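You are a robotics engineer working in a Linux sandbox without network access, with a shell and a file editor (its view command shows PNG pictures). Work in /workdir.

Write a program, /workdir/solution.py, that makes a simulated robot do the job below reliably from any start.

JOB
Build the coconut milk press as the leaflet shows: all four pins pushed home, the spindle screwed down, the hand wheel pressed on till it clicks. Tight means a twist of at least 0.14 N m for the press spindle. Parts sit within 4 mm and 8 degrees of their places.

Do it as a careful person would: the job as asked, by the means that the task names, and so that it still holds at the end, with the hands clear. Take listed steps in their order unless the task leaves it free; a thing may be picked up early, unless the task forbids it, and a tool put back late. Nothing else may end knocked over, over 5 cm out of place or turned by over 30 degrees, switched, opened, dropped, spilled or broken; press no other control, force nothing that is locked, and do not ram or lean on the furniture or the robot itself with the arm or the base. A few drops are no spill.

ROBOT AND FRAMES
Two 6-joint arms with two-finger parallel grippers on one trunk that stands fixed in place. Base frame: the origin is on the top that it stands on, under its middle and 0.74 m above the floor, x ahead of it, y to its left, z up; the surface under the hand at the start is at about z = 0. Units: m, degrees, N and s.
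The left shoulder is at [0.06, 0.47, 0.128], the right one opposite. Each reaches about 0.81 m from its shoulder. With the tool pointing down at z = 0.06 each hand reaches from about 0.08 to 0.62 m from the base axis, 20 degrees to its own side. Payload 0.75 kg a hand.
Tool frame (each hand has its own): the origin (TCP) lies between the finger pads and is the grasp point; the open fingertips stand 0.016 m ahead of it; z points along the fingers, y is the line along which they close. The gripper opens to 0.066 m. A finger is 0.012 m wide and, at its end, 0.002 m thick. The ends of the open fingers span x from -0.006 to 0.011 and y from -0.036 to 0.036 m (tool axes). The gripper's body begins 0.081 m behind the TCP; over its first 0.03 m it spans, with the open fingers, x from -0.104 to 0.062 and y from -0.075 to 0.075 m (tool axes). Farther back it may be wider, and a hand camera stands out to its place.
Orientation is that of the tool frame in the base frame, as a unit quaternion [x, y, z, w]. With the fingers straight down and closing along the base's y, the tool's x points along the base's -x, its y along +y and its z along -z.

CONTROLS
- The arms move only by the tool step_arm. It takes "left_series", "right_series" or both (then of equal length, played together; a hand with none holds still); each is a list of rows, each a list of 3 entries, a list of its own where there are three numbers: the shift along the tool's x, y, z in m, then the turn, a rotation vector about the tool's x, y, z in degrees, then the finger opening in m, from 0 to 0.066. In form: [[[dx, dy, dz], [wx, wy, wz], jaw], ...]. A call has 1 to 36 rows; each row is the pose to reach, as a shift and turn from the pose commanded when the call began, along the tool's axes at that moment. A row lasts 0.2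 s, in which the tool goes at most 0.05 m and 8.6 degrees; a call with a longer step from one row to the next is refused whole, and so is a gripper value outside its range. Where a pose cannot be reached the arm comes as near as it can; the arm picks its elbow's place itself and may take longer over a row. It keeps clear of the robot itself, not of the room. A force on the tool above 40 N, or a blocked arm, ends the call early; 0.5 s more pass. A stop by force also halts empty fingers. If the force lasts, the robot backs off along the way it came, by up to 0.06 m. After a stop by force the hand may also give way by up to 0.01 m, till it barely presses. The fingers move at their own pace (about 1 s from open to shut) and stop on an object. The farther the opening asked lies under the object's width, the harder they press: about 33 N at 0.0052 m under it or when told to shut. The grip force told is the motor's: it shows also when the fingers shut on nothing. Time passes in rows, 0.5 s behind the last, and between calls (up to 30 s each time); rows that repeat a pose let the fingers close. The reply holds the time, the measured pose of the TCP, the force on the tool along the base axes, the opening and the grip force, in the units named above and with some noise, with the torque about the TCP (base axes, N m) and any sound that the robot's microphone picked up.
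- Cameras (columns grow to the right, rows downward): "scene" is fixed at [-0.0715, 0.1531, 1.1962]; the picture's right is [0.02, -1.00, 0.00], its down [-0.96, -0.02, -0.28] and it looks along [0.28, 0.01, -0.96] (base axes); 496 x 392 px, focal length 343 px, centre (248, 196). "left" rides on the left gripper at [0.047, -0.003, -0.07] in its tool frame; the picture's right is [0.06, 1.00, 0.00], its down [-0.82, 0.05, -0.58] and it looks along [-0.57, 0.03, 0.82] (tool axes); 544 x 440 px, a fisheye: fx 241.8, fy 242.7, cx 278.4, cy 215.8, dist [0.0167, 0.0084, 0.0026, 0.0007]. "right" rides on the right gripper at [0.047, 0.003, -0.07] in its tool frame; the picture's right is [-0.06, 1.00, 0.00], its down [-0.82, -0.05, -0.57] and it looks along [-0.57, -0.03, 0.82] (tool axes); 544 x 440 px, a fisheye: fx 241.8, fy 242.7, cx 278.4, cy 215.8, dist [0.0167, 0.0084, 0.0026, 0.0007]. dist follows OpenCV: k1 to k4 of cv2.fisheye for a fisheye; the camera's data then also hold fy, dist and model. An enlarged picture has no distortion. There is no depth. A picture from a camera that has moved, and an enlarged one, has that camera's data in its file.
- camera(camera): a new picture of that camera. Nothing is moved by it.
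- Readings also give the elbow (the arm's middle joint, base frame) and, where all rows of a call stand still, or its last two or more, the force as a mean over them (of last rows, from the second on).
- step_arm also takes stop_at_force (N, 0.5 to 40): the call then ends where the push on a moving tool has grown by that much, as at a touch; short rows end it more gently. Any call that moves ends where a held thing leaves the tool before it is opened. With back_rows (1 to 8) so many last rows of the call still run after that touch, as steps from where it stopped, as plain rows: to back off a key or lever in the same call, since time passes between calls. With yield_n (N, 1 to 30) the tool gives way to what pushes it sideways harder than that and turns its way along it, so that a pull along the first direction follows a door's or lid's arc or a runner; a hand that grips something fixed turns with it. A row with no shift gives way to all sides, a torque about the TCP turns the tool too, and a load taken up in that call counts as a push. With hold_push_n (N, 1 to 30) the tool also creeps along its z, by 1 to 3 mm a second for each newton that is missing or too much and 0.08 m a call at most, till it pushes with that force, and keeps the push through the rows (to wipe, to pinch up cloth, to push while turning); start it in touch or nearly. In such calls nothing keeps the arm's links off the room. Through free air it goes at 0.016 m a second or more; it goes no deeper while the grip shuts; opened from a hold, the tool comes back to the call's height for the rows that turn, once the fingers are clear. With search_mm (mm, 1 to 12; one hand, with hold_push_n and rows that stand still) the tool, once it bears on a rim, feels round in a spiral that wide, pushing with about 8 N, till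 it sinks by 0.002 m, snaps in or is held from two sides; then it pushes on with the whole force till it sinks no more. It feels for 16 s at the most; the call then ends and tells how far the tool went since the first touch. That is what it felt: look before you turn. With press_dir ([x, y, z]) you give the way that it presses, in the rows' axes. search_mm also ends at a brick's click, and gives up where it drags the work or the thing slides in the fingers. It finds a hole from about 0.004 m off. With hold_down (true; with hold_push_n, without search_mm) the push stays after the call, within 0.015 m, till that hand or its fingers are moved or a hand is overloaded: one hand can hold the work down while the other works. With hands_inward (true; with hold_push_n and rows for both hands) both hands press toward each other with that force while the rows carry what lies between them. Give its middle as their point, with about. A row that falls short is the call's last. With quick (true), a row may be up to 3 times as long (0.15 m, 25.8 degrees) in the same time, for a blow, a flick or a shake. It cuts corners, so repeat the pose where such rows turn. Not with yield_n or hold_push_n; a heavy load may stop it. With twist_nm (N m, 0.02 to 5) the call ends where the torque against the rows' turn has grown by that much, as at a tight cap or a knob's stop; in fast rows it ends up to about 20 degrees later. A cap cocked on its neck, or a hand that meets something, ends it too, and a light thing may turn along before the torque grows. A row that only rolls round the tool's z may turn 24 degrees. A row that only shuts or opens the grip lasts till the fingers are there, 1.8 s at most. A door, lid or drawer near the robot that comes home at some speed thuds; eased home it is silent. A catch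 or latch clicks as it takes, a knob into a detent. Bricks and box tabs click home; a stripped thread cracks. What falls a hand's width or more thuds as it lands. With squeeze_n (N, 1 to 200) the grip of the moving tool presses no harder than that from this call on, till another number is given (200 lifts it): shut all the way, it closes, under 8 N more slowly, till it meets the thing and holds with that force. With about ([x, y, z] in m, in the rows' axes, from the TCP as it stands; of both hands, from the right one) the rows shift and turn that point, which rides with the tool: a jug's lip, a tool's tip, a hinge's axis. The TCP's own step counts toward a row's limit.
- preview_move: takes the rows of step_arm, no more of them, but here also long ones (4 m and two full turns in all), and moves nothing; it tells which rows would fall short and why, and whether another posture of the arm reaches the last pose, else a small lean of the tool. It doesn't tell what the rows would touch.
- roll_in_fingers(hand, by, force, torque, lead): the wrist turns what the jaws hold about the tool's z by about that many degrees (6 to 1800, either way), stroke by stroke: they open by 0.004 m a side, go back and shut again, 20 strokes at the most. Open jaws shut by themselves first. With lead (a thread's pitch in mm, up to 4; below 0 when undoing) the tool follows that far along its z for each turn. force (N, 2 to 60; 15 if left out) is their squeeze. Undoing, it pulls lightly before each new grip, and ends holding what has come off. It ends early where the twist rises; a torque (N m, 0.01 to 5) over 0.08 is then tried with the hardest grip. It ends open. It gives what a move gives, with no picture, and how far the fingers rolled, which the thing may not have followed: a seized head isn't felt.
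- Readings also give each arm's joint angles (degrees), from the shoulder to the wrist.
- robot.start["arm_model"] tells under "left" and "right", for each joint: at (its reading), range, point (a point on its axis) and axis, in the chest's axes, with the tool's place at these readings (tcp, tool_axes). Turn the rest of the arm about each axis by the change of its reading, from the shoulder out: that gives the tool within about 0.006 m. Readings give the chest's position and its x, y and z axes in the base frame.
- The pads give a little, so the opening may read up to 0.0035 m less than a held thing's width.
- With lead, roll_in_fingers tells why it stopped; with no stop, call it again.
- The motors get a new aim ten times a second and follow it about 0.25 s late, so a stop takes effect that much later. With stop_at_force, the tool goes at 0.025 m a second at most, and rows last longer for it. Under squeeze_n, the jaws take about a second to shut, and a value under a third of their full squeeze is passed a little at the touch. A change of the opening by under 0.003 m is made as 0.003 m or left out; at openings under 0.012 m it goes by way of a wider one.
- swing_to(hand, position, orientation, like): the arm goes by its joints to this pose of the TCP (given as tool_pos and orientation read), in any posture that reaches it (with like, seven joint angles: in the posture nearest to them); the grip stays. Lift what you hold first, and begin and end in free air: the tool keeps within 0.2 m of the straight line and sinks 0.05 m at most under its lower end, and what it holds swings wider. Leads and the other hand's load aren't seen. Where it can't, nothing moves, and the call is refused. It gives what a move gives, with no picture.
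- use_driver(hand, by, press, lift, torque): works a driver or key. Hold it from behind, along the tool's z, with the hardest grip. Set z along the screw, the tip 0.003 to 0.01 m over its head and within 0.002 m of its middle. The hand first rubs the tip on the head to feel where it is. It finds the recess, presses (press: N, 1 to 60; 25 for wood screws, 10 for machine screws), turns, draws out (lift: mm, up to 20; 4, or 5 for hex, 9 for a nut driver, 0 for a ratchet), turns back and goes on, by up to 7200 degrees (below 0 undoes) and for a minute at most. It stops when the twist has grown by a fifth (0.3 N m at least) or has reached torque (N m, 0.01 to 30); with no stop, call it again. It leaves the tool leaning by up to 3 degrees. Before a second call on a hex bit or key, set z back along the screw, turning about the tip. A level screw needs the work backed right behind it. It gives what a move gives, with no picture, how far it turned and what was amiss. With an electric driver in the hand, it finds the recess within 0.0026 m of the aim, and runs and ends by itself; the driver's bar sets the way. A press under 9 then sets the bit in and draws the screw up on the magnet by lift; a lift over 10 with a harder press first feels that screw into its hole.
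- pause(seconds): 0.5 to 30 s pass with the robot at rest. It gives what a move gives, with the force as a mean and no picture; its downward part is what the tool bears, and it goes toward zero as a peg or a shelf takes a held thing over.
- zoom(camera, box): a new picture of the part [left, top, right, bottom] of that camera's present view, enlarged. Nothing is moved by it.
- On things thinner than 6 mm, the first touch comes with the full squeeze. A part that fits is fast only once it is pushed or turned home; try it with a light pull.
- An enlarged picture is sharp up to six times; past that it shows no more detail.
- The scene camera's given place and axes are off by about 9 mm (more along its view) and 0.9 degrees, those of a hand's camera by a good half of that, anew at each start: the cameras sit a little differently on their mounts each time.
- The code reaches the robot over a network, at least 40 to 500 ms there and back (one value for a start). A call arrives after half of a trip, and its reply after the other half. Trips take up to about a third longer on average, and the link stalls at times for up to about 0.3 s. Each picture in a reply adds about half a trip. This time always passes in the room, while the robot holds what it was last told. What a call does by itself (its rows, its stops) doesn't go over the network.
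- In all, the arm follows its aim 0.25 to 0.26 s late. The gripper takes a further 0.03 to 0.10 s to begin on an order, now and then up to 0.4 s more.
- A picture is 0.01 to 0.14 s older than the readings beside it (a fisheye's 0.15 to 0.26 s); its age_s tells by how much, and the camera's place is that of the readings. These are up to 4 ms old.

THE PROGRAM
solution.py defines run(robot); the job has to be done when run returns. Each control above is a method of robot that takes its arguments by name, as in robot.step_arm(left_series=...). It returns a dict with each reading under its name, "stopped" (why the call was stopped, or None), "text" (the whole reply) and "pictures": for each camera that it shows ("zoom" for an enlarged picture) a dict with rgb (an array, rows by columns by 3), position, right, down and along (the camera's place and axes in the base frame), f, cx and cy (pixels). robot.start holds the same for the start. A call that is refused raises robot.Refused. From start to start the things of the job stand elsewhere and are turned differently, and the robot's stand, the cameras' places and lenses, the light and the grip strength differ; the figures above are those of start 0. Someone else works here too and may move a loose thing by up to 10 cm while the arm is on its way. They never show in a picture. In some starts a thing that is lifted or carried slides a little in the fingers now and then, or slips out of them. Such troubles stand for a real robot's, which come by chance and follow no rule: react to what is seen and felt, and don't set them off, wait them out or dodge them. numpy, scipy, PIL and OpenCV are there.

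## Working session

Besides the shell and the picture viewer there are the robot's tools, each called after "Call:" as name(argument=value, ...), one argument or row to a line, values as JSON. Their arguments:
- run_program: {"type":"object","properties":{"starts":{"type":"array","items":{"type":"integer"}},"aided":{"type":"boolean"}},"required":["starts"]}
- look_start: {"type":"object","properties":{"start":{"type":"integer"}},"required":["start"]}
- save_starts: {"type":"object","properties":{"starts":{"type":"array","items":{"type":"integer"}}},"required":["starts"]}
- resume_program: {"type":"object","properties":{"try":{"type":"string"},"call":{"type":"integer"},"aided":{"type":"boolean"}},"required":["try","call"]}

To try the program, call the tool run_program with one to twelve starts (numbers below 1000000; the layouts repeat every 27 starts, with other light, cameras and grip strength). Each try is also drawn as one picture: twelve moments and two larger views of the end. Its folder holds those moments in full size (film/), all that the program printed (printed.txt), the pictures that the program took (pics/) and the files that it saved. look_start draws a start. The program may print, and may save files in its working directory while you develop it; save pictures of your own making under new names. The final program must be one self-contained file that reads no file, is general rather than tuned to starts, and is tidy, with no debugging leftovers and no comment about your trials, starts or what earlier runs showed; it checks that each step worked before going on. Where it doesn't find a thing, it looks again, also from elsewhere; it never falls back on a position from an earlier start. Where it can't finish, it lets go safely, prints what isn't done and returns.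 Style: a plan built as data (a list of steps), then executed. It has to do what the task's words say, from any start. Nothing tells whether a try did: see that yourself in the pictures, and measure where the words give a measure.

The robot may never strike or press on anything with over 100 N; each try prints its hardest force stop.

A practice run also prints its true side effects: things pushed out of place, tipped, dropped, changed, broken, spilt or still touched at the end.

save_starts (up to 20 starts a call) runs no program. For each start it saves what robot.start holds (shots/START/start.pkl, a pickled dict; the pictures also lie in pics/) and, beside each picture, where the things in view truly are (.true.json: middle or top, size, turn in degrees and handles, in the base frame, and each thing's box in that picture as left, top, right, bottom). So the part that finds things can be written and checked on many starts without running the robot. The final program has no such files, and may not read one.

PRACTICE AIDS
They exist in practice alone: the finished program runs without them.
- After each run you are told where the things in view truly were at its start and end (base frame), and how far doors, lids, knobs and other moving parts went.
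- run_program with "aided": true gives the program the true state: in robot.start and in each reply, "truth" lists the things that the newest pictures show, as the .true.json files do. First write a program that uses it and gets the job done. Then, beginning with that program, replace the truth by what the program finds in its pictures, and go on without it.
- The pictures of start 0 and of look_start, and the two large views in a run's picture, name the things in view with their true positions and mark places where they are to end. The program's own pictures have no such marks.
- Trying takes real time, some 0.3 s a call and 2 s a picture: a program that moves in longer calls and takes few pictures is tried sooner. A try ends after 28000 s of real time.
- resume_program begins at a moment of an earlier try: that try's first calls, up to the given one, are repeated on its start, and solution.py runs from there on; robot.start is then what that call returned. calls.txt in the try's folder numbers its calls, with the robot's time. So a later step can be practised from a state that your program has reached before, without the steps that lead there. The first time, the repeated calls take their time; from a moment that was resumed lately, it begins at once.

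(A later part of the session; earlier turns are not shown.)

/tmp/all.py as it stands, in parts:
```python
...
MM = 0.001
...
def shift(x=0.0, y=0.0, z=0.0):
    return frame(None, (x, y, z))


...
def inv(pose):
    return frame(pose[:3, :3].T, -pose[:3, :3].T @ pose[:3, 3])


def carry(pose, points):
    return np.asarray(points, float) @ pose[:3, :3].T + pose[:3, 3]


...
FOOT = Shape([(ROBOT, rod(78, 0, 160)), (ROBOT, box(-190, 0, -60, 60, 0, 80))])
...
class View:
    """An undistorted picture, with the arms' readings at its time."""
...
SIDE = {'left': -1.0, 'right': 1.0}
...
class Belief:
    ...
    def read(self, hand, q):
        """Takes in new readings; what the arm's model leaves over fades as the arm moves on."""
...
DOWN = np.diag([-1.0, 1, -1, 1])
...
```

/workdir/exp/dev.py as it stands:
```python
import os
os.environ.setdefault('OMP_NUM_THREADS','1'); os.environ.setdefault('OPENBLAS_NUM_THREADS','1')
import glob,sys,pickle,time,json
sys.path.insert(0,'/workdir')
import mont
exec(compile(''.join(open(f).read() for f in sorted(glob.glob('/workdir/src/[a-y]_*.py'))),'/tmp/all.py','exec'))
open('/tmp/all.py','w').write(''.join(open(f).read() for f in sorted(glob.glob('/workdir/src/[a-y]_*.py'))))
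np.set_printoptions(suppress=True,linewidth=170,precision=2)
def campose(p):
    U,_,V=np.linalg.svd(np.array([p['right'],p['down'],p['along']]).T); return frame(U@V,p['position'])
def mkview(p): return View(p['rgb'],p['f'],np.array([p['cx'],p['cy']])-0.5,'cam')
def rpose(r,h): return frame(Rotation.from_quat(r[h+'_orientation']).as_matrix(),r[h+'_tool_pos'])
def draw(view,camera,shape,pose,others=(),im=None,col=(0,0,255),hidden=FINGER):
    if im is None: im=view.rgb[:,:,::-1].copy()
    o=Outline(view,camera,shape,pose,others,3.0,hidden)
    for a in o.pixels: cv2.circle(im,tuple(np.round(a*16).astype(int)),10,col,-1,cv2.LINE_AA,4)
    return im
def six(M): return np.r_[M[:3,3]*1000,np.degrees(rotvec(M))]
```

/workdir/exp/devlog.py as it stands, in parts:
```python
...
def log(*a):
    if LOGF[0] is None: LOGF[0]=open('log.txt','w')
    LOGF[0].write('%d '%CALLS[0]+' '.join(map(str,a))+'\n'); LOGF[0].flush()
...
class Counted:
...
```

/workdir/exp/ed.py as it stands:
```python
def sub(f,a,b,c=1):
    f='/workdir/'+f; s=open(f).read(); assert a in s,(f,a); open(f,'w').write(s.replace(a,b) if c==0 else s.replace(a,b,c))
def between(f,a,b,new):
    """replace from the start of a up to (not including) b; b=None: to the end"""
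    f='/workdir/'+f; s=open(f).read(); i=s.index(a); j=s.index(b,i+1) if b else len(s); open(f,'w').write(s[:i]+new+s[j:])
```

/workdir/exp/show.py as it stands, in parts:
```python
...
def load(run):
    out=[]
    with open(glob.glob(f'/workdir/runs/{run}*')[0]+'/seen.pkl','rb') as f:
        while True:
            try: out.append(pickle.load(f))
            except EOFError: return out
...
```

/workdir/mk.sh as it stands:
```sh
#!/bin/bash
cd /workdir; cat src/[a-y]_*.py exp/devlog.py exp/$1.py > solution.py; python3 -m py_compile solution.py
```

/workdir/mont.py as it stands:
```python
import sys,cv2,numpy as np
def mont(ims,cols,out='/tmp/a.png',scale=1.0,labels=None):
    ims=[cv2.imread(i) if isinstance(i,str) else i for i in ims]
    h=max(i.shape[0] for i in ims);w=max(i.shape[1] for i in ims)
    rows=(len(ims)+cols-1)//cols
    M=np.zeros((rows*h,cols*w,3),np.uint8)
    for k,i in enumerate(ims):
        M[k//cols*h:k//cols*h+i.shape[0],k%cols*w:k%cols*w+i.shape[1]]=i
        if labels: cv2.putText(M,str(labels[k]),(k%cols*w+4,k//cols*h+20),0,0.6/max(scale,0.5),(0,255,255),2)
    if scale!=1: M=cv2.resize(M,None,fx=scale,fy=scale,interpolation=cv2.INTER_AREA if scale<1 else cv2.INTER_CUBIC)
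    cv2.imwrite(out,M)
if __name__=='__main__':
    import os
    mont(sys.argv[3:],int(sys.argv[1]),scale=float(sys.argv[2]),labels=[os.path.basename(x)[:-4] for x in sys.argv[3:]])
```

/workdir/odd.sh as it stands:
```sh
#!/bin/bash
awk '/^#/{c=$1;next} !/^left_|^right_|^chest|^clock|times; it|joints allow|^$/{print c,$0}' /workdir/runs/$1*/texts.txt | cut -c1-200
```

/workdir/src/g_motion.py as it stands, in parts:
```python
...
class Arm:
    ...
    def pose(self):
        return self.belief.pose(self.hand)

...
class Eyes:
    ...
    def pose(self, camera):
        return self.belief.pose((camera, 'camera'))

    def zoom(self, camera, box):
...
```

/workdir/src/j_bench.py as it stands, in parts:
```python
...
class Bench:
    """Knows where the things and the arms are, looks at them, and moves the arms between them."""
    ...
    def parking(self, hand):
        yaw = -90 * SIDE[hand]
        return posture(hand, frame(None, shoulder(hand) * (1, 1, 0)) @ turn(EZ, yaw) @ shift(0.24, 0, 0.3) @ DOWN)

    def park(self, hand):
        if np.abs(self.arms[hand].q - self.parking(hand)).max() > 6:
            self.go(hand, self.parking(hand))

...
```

```bash
cd /workdir
cat > /tmp/t.py <<'E'
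exec(open('/workdir/exp/dev.py').read())
ims=[]
for s in range(20):
    st=pickle.load(open(f'/workdir/shots/{s}/start.pkl','rb')); p=st['pictures']['scene']
    d=json.load(open(glob.glob(f'/workdir/shots/{s}/pics/*scene*.true.json')[0])); d=d if isinstance(d,list) else d['things']
    L=[(t['name'][:14],t['centre'],t['size'],t['yaw'],t['tilt']) for t in d if 'leaf' in t['name'] or 'sheet' in t['name']]
    print(s,np.array(p['position']),np.array(p['along']),np.array(p['right']),round(p['f']),L[:1] if s<8 else '')
    ims.append(p['rgb'][:,:,::-1])
mont.mont(ims[2:14],4,scale=0.8,labels=list(map(str,range(2,14))))
E
python3 /tmp/t.py
```

```text
0 [-0.07  0.15  1.2 ] [ 0.28  0.01 -0.96] [ 0.02 -1.    0.  ] 343 []
1 [ 0.02 -0.51  0.97] [ 0.27  0.51 -0.82] [ 0.88 -0.47  0.  ] 473 []
2 [0.02 0.09 1.22] [ 0.19 -0.03 -0.98] [-0.15 -0.99  0.  ] 433 []
3 [-0.18 -0.31  1.5 ] [ 0.28  0.25 -0.93] [ 0.68 -0.74  0.  ] 538 []
4 [ 0.08 -0.44  0.92] [ 0.23  0.5  -0.83] [ 0.91 -0.41  0.  ] 420 []
5 [0.04 0.06 1.2 ] [ 0.19 -0.06 -0.98] [-0.29 -0.96  0.  ] 337 []
6 [-0.23  0.07  1.54] [ 0.29 -0.02 -0.96] [-0.06 -1.    0.  ] 538 []
7 [-0.22 -0.8   0.93] [ 0.4   0.66 -0.63] [ 0.86 -0.52  0.  ] 538 []
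8 [-0.14 -0.05  1.16] [ 0.35  0.06 -0.94] [ 0.17 -0.99  0.  ] 419 
9 [-0.17 -0.07  1.48] [ 0.27  0.1  -0.96] [ 0.36 -0.93  0.  ] 499 
10 [ 0.01 -0.01  1.17] [ 0.18  0.02 -0.98] [ 0.11 -0.99  0.  ] 405 
11 [ 0.04 -0.01  1.18] [ 0.18  0.03 -0.98] [ 0.18 -0.98  0.  ] 386 
12 [-0.06  0.16  1.17] [ 0.29 -0.07 -0.95] [-0.22 -0.97  0.  ] 428 
13 [ 0.06 -0.51  0.89] [ 0.23  0.56 -0.8 ] [ 0.92 -0.38  0.  ] 412 
14 [ 0.02 -0.14  1.14] [ 0.25  0.15 -0.96] [ 0.5  -0.86  0.  ] 369 
15 [ 0.01 -0.19  1.24] [ 0.24  0.26 -0.94] [ 0.73 -0.68  0.  ] 417 
16 [ 0.01 -0.03  1.2 ] [ 0.26  0.1  -0.96] [ 0.35 -0.94  0.  ] 372 
17 [-0.09 -0.08  1.19] [ 0.32  0.09 -0.94] [ 0.27 -0.96  0.  ] 420 
18 [-0.11  0.07  1.13] [ 0.3  -0.04 -0.95] [-0.14 -0.99  0.  ] 451 
19 [-0.03 -0.17  1.13] [ 0.34  0.21 -0.92] [ 0.53 -0.85  0.  ] 389 
```

View /tmp/a.png

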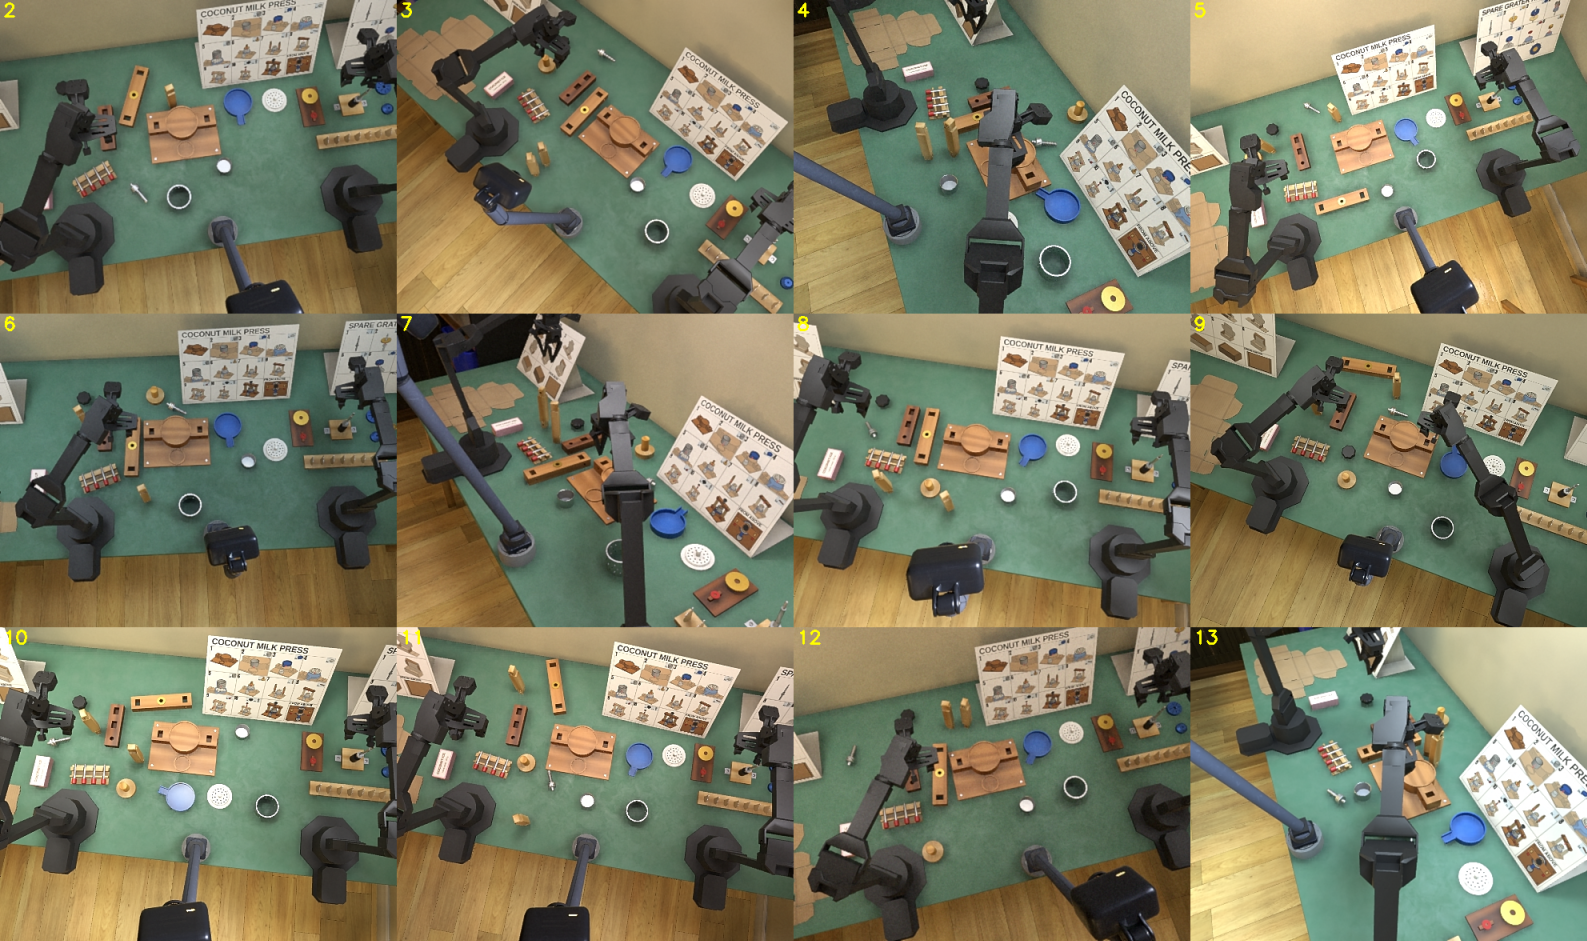

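```bash
cd /workdir; python3 - <<'E'
exec(open('/workdir/exp/ed.py').read())
s=open('src/g_motion.py').read()
s+='''
    def panorama(self, points, detail=1.1 * MM):
        """The scene camera's view of the points, put together from enlarged pictures."""
        lens, local = self.lenses['scene'], carry(inv(self.pose('scene')), points)
        size, centre = np.array(lens['rgb'].shape[1::-1]), np.array([lens['cx'], lens['cy']])
        pixels = local[:, :2] / local[:, 2:] * lens['f'] + centre
        pixels = pixels[((pixels > 0) & (pixels < size)).all(1)]
        tile = np.round(size * min(detail * lens['f'] / np.median(local[:, 2]), 1))
        low, high = np.maximum(pixels.min(0) - 4, 0), np.minimum(pixels.max(0) + 4, size)
        scale = size[0] / tile[0]
        rgb = np.zeros((*((high - low) * scale).astype(int)[::-1], 3), np.uint8)
        focal, middle = lens['f'] * scale, (centre - low) * scale - 0.5
        starts = [np.linspace(a, max(a, b - t), int(np.ceil((b - a) / (t - 3)))) for a, b, t in zip(low, high, tile)]
        for corner in np.minimum([(u, v) for u in starts[0] for v in starts[1]], size - tile):
            if (np.abs(pixels - corner - tile / 2) < tile / 2).all(1).any():
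                part = self.zoom('scene', np.r_[corner, corner + tile])
                warp = np.c_[np.eye(2) * focal / part.focal, middle - part.centre * focal / part.focal]
                cv2.warpAffine(part.rgb, warp, rgb.shape[1::-1], rgb, borderMode=cv2.BORDER_TRANSPARENT)
        view = View(rgb, focal, middle, 'scene')
        view.readings, view.widths = part.readings, part.widths
        return view
'''
open('src/g_motion.py','w').write(s)
sub('src/j_bench.py',"shift(0.24, 0, 0.3) @ DOWN","shift(0.24, 0, 0.33) @ DOWN")
E
cat > exp/s1.py <<'E'


def run(robot):
    robot=Counted(robot)
    bench=Bench(robot); bench.floor=0.19
    for hand in SIDE: bench.park(hand)
    pts=np.array([(x,y,z) for x in np.arange(0,0.73,0.03) for y in np.arange(-0.5,0.8,0.03) for z in (0,0.12)])
    v=bench.eyes.panorama(pts); log('calls',CALLS[0],v.rgb.shape)
    robot.camera(camera='scene')
    pickle.dump(dict(rgb=v.rgb,f=v.focal,c=v.centre,cam=bench.eyes.pose('scene'),readings=v.readings,truth=robot.truth,t0=robot.start['truth']),open('pano.pkl','wb'))
E
./mk.sh s1
```

```text
(no output)
```

Call:
run_program(
  starts=[0,4,7,10,15,18],
  aided=true,
)

```text
start 0: the program ran to its end; ended at 20 s after 12 calls; force stops 0; side effects: none; picture: runs/027_start0/film.png
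truly, at the start (base frame, m): steel cup middle [0.164, 0.137, 0.017], turned 15.0 degrees; spouted drip pan middle [0.347, -0.009, 0.011], turned -46.0 degrees; drain disc middle [0.403, -0.174, 0.015], turned 22.0 degrees; perforated sleeve middle [0.179, -0.164, 0.029], turned -28.0 degrees; wooden plunger middle [0.586, 0.549, 0.035], turned 103.0 degrees; pine upright middle [0.566, 0.434, 0.086], turned -36.0 degrees; pine upright middle [0.348, 0.638, 0.086], turned 127.0 degrees; cross beam middle [0.415, 0.362, 0.016], turned -4.0 degrees; cross pin middle [0.211, 0.566, 0.014], turned -69.0 degrees; cross pin middle [0.224, 0.532, 0.014], turned -69.0 degrees; cross pin middle [0.237, 0.499, 0.014], turned -69.0 degrees; cross pin middle [0.25, 0.465, 0.014], turned -69.0 degrees; press spindle middle [0.162, 0.287, 0.013], turned 162.0 degrees; hand wheel middle [0.396, 0.568, 0.015], turned -165.0 degrees; steel spindle middle [0.385, -0.445, 0.085], turned -90.0 degrees; toothed fin middle [0.253, -0.464, 0.032], turned 180.0 degrees
truly, at the end (base frame, m): steel cup middle [0.164, 0.137, 0.017], turned 15.0 degrees; spouted drip pan middle [0.347, -0.009, 0.011], turned -46.0 degrees; drain disc middle [0.403, -0.174, 0.015], turned 22.0 degrees; perforated sleeve middle [0.179, -0.164, 0.029], turned -28.0 degrees; wooden plunger middle [0.586, 0.549, 0.035], turned 103.0 degrees; pine upright middle [0.566, 0.434, 0.086], turned -36.0 degrees; pine upright middle [0.348, 0.638, 0.086], turned 127.0 degrees; cross beam middle [0.415, 0.362, 0.016], turned -4.0 degrees; cross pin middle [0.211, 0.566, 0.014], turned -69.0 degrees; cross pin middle [0.224, 0.532, 0.014], turned -69.0 degrees; cross pin middle [0.237, 0.499, 0.014], turned -69.0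 degrees; cross pin middle [0.25, 0.465, 0.014], turned -69.0 degrees; press spindle middle [0.162, 0.287, 0.013], turned 162.0 degrees; hand wheel middle [0.396, 0.568, 0.015], turned -165.0 degrees; brown mailer right inner wall middle [0.103, 0.798, 0.002], turned to 0.0 degrees (shut 90.0, open 0.0); brown mailer right wall top middle [0.103, 0.83, 0.002], turned to 0.0 degrees (shut 90.0, open 0.0)
truly, parts that move: brown mailer right inner wall turns from 90 (shut) to 0 (open) degrees: 0 at the start, 0 to 0 on the way, 0 at the end; brown mailer right wall top turns from 90 (shut) to 0 (open) degrees: 0 at the start, 0 to 0 on the way, 0 at the end

start 4: the program ran to its end; ended at 24 s after 15 calls; force stops 0; side effects: none; picture: runs/027_start4/film.png
truly, at the start (base frame, m): steel cup middle [0.163, 0.075, 0.017], turned 40.0 degrees; spouted drip pan middle [0.439, -0.105, 0.011], turned -149.0 degrees; drain disc middle [0.262, -0.101, 0.015], turned 99.0 degrees; perforated sleeve middle [0.337, -0.262, 0.029], turned 50.0 degrees; wooden plunger middle [0.673, 0.17, 0.035], turned 96.0 degrees; pine upright middle [0.137, 0.205, 0.086], turned -118.0 degrees; pine upright middle [0.219, 0.185, 0.086], turned -58.0 degrees; cross beam middle [0.337, 0.281, 0.016], turned -1.0 degrees; cross pin middle [0.247, 0.471, 0.014], turned -102.0 degrees; cross pin middle [0.239, 0.436, 0.014], turned -102.0 degrees; cross pin middle [0.232, 0.401, 0.014], turned -102.0 degrees; cross pin middle [0.225, 0.365, 0.014], turned -102.0 degrees; press spindle middle [0.507, 0.105, 0.013], turned -76.0 degrees; hand wheel middle [0.417, 0.436, 0.015], turned -107.0 degrees; upright holder middle [0.42, 0.355, 0.014], turned -90.0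 degrees; pin rest middle [0.235, 0.418, 0.01], turned -102.0 degrees
truly, at the end (base frame, m): steel cup middle [0.163, 0.075, 0.017], turned 40.0 degrees; spouted drip pan middle [0.439, -0.105, 0.011], turned -149.0 degrees; drain disc middle [0.262, -0.101, 0.015], turned 99.0 degrees; perforated sleeve middle [0.337, -0.262, 0.029], turned 50.0 degrees; wooden plunger middle [0.673, 0.17, 0.035], turned 96.0 degrees; pine upright middle [0.137, 0.205, 0.086], turned -118.0 degrees; pine upright middle [0.219, 0.185, 0.086], turned -58.0 degrees; cross beam middle [0.337, 0.281, 0.016], turned -1.0 degrees; cross pin middle [0.247, 0.471, 0.014], turned -102.0 degrees; cross pin middle [0.239, 0.436, 0.014], turned -102.0 degrees; cross pin middle [0.232, 0.401, 0.014], turned -102.0 degrees; cross pin middle [0.225, 0.365, 0.014], turned -102.0 degrees; press spindle middle [0.507, 0.105, 0.013], turned -76.0 degrees; hand wheel middle [0.417, 0.436, 0.015], turned -107.0 degrees; brown mailer right wall top middle [0.103, 0.73, 0.002], turned to 0.0 degrees (shut 90.0, open 0.0); brown mailer right inner wall middle [0.103, 0.698, 0.002], turned to 0.0 degrees (shut 90.0, open 0.0)
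truly, parts that move: brown mailer right wall top turns from 90 (shut) to 0 (open) degrees: 0 at the start, 0 to 0 on the way, 0 at the end; brown mailer right inner wall turns from 90 (shut) to 0 (open) degrees: 0 at the start, 0 to 0 on the way, 0 at the end

start 7: the program ran to its end; ended at 28 s after 15 calls; force stops 0; side effects: none; picture: runs/027_start7/film.png
truly, at the start (base frame, m): steel cup middle [0.212, 0.11, 0.017], turned -75.0 degrees; spouted drip pan middle [0.437, -0.129, 0.011], turned 104.0 degrees; drain disc middle [0.416, -0.272, 0.015], turned 66.0 degrees; perforated sleeve middle [0.221, -0.182, 0.029], turned -35.0 degrees; wooden plunger middle [0.579, 0.193, 0.035], turned -92.0 degrees; pine upright middle [0.352, 0.545, 0.086], turned -54.0 degrees; pine upright middle [0.342, 0.423, 0.086], turned -128.0 degrees; cross beam middle [0.264, 0.266, 0.016], turned -3.0 degrees; cross pin middle [0.24, 0.466, 0.014], turned -86.0 degrees; cross pin middle [0.242, 0.43, 0.014], turned -86.0 degrees; cross pin middle [0.245, 0.394, 0.014], turned -86.0 degrees; cross pin middle [0.247, 0.358, 0.014], turned -86.0 degrees; press spindle middle [0.481, 0.059, 0.013], turned 176.0 degrees; hand wheel middle [0.459, 0.471, 0.015], turned -92.0 degrees; upright holder middle [0.42, 0.355, 0.014], turned -90.0 degrees; pin rest middle [0.242, 0.412, 0.01], turned -86.0 degrees
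truly, at the end (base frame, m): steel cup middle [0.212, 0.11, 0.017], turned -75.0 degrees; spouted drip pan middle [0.437, -0.129, 0.011], turned 104.0 degrees; drain disc middle [0.416, -0.272, 0.015], turned 66.0 degrees; perforated sleeve middle [0.221, -0.182, 0.029], turned -35.0 degrees; wooden plunger middle [0.579, 0.193, 0.035], turned -92.0 degrees; pine upright middle [0.352, 0.545, 0.086], turned -54.0 degrees; pine upright middle [0.342, 0.423, 0.086], turned -128.0 degrees; cross beam middle [0.264, 0.266, 0.016], turned -3.0 degrees; cross pin middle [0.24, 0.466, 0.014], turned -86.0 degrees; cross pin middle [0.242, 0.43, 0.014], turned -86.0 degrees; cross pin middle [0.245, 0.394, 0.014], turned -86.0 degrees; cross pin middle [0.247, 0.358, 0.014], turned -86.0 degrees; press spindle middle [0.481, 0.059, 0.013], turned 176.0 degrees; hand wheel middle [0.459, 0.471, 0.015], turned -92.0 degrees; brown mailer right inner wall middle [0.103, 0.698, 0.002], turned to 0.0 degrees (shut 90.0, open 0.0); brown mailer right wall top middle [0.103, 0.73, 0.002], turned to 0.0 degrees (shut 90.0, open 0.0)
truly, parts that move: brown mailer right inner wall turns from 90 (shut) to 0 (open) degrees: 0 at the start, 0 to 0 on the way, 0 at the end; brown mailer right wall top turns from 90 (shut) to 0 (open) degrees: 0 at the start, 0 to 0 on the way, 0 at the end

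start 10: the program ran to its end; ended at 21 s after 14 calls; force stops 0; side effects: none; picture: runs/027_start10/film.png
truly, at the start (base frame, m): steel cup middle [0.443, -0.125, 0.017], turned 56.0 degrees; spouted drip pan middle [0.18, 0.092, 0.011], turned 166.0 degrees; drain disc middle [0.194, -0.065, 0.015], turned -161.0 degrees; perforated sleeve middle [0.169, -0.231, 0.029], turned -114.0 degrees; wooden plunger middle [0.186, 0.277, 0.035], turned -154.0 degrees; pine upright middle [0.398, 0.42, 0.086], turned 117.0 degrees; pine upright middle [0.299, 0.242, 0.086], turned -174.0 degrees; cross beam middle [0.532, 0.19, 0.016], turned 100.0 degrees; cross pin middle [0.221, 0.474, 0.014], turned -85.0 degrees; cross pin middle [0.224, 0.438, 0.014], turned -85.0 degrees; cross pin middle [0.227, 0.402, 0.014], turned -85.0 degrees; cross pin middle [0.23, 0.366, 0.014], turned -85.0 degrees; press spindle middle [0.34, 0.556, 0.013], turned -13.0 degrees; hand wheel middle [0.497, 0.502, 0.015], turned 106.0 degrees; steel spindle middle [0.385, -0.545, 0.085], turned -90.0 degrees; brass back plate middle [0.435, -0.395, 0.02], turned 0.0 degrees
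truly, at the end (base frame, m): steel cup middle [0.443, -0.125, 0.017], turned 56.0 degrees; spouted drip pan middle [0.18, 0.092, 0.011], turned 166.0 degrees; drain disc middle [0.194, -0.065, 0.015], turned -161.0 degrees; perforated sleeve middle [0.169, -0.231, 0.029], turned -114.0 degrees; wooden plunger middle [0.186, 0.277, 0.035], turned -154.0 degrees; pine upright middle [0.398, 0.42, 0.086], turned 117.0 degrees; pine upright middle [0.299, 0.242, 0.086], turned -174.0 degrees; cross beam middle [0.532, 0.19, 0.016], turned 100.0 degrees; cross pin middle [0.221, 0.474, 0.014], turned -85.0 degrees; cross pin middle [0.224, 0.438, 0.014], turned -85.0 degrees; cross pin middle [0.227, 0.402, 0.014], turned -85.0 degrees; cross pin middle [0.23, 0.366, 0.014], turned -85.0 degrees; press spindle middle [0.34, 0.556, 0.013], turned -13.0 degrees; hand wheel middle [0.497, 0.502, 0.015], turned 106.0 degrees; brown mailer right inner wall middle [0.103, 0.698, 0.002], turned to 0.0 degrees (shut 90.0, open 0.0); brown mailer right wall top middle [0.103, 0.73, 0.002], turned to 0.0 degrees (shut 90.0, open 0.0)
truly, parts that move: brown mailer right inner wall turns from 90 (shut) to 0 (open) degrees: 0 at the start, 0 to 0 on the way, 0 at the end; brown mailer right wall top turns from 90 (shut) to 0 (open) degrees: 0 at the start, 0 to 0 on the way, 0 at the end

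start 15: the program ran to its end; ended at 20 s after 15 calls; force stops 0; side effects: none; picture: runs/027_start15/film.png
truly, at the start (base frame, m): steel cup middle [0.164, -0.057, 0.017], turned 113.0 degrees; spouted drip pan middle [0.571, 0.187, 0.011], turned 90.0 degrees; drain disc middle [0.325, -0.189, 0.015], turned 119.0 degrees; perforated sleeve middle [0.169, 0.09, 0.029], turned -88.0 degrees; wooden plunger middle [0.16, 0.208, 0.035], turned -177.0 degrees; pine upright middle [0.03, 0.252, 0.015], turned -138.0 degrees; pine upright middle [0.104, 0.32, 0.086], turned 115.0 degrees; cross beam middle [0.504, 0.545, 0.016], turned -172.0 degrees; cross pin middle [0.266, 0.469, 0.014], turned -90.0 degrees; cross pin middle [0.266, 0.433, 0.014], turned -90.0 degrees; cross pin middle [0.266, 0.397, 0.014], turned -90.0 degrees; cross pin middle [0.265, 0.361, 0.014], turned -90.0 degrees; press spindle middle [0.615, 0.296, 0.013], turned -60.0 degrees; hand wheel middle [0.558, 0.405, 0.015], turned 168.0 degrees; steel spindle middle [0.385, -0.545, 0.085], turned -90.0 degrees; brass back plate middle [0.435, -0.395, 0.02], turned 0.0 degrees
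truly, at the end (base frame, m): steel cup middle [0.164, -0.057, 0.017], turned 113.0 degrees; spouted drip pan middle [0.571, 0.187, 0.011], turned 90.0 degrees; drain disc middle [0.325, -0.189, 0.015], turned 119.0 degrees; perforated sleeve middle [0.169, 0.09, 0.029], turned -88.0 degrees; wooden plunger middle [0.16, 0.208, 0.035], turned -177.0 degrees; pine upright middle [0.03, 0.252, 0.015], turned -138.0 degrees; pine upright middle [0.104, 0.32, 0.086], turned 115.0 degrees; cross beam middle [0.504, 0.545, 0.016], turned -172.0 degrees; cross pin middle [0.266, 0.469, 0.014], turned -90.0 degrees; cross pin middle [0.266, 0.433, 0.014], turned -90.0 degrees; cross pin middle [0.266, 0.397, 0.014], turned -90.0 degrees; cross pin middle [0.265, 0.361, 0.014], turned -90.0 degrees; press spindle middle [0.615, 0.296, 0.013], turned -60.0 degrees; hand wheel middle [0.558, 0.405, 0.015], turned 168.0 degrees; brown mailer right inner wall middle [0.103, 0.698, 0.002], turned to 0.0 degrees (shut 90.0, open 0.0); brown mailer right wall top middle [0.103, 0.73, 0.002], turned to 0.0 degrees (shut 90.0, open 0.0)
truly, parts that move: brown mailer right inner wall turns from 90 (shut) to 0 (open) degrees: 0 at the start, 0 to 0 on the way, 0 at the end; brown mailer right wall top turns from 90 (shut) to 0 (open) degrees: 0 at the start, 0 to 0 on the way, 0 at the end

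start 18: the program ran to its end; ended at 19 s after 15 calls; force stops 0; side effects: none; picture: runs/027_start18/film.png
truly, at the start (base frame, m): steel cup middle [0.18, 0.152, 0.017], turned 155.0 degrees; spouted drip pan middle [0.376, -0.114, 0.011], turned 9.0 degrees; drain disc middle [0.131, -0.105, 0.015], turned -115.0 degrees; perforated sleeve middle [0.221, -0.236, 0.029], turned -30.0 degrees; wooden plunger middle [0.583, 0.292, 0.035], turned -133.0 degrees; pine upright middle [0.256, 0.186, 0.086], turned -173.0 degrees; pine upright middle [0.158, 0.294, 0.086], turned 19.0 degrees; cross beam middle [0.401, 0.255, 0.016], turned 0.0 degrees; cross pin middle [0.263, 0.456, 0.014], turned -93.0 degrees; cross pin middle [0.261, 0.42, 0.014], turned -93.0 degrees; cross pin middle [0.259, 0.385, 0.014], turned -93.0 degrees; cross pin middle [0.258, 0.349, 0.014], turned -93.0 degrees; press spindle middle [0.364, 0.488, 0.013], turned -91.0 degrees; hand wheel middle [0.648, 0.4, 0.015], turned 105.0 degrees; steel spindle middle [0.385, -0.545, 0.085], turned -90.0 degrees; brass back plate middle [0.435, -0.395, 0.02], turned 0.0 degrees
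truly, at the end (base frame, m): steel cup middle [0.18, 0.152, 0.017], turned 155.0 degrees; spouted drip pan middle [0.376, -0.114, 0.011], turned 9.0 degrees; drain disc middle [0.131, -0.105, 0.015], turned -115.0 degrees; perforated sleeve middle [0.221, -0.236, 0.029], turned -30.0 degrees; wooden plunger middle [0.583, 0.292, 0.035], turned -133.0 degrees; pine upright middle [0.256, 0.186, 0.086], turned -173.0 degrees; pine upright middle [0.158, 0.294, 0.086], turned 19.0 degrees; cross beam middle [0.401, 0.255, 0.016], turned 0.0 degrees; cross pin middle [0.263, 0.456, 0.014], turned -93.0 degrees; cross pin middle [0.261, 0.42, 0.014], turned -93.0 degrees; cross pin middle [0.259, 0.385, 0.014], turned -93.0 degrees; cross pin middle [0.258, 0.349, 0.014], turned -93.0 degrees; press spindle middle [0.364, 0.488, 0.013], turned -91.0 degrees; hand wheel middle [0.648, 0.4, 0.015], turned 105.0 degrees; brown mailer right inner wall middle [0.103, 0.698, 0.002], turned to 0.0 degrees (shut 90.0, open 0.0); brown mailer right wall top middle [0.103, 0.73, 0.002], turned to 0.0 degrees (shut 90.0, open 0.0)
truly, parts that move: brown mailer right inner wall turns from 90 (shut) to 0 (open) degrees: 0 at the start, 0 to 0 on the way, 0 at the end; brown mailer right wall top turns from 90 (shut) to 0 (open) degrees: 0 at the start, 0 to 0 on the way, 0 at the end
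```

```bash
cd /workdir
cat > /tmp/t.py <<'E'
exec(open('/workdir/exp/dev.py').read())
ims=[]
for s in (0,7,10,15):
    d=pickle.load(open(f'/workdir/runs/027_start{s}/pano.pkl','rb')); print(d['rgb'].shape,d['f'])
    im=np.zeros((1150,1450,3),np.uint8); r=d['rgb'][:1150,:1450,::-1]; im[:r.shape[0],:r.shape[1]]=r; ims.append(im)
    print([(t['name'],t['centre'],t['size'],t['yaw'],t['tilt']) for t in d['truth']+d['t0'] if any(w in t['name'] for w in ('leaf','sheet','instr','card','manual'))])
print(sorted({t['name'] for t in d['truth']+d['t0']}))
mont.mont(ims,2,scale=0.55)
E
python3 /tmp/t.py
```

```text
(705, 1377, 3) 1103.761038961039
[]
(832, 1090, 3) 1284.1153846153845
[]
(782, 1178, 3) 1056.48
[]
(1092, 1304, 3) 1162.8134831460675
[]
['brass back plate', 'brown mailer right inner wall', 'brown mailer right wall top', 'cross beam', 'cross pin', 'drain disc', 'hand wheel', 'perforated sleeve', 'pine upright', 'press spindle', 'spouted drip pan', 'steel cup', 'steel spindle', 'wooden plunger']
```

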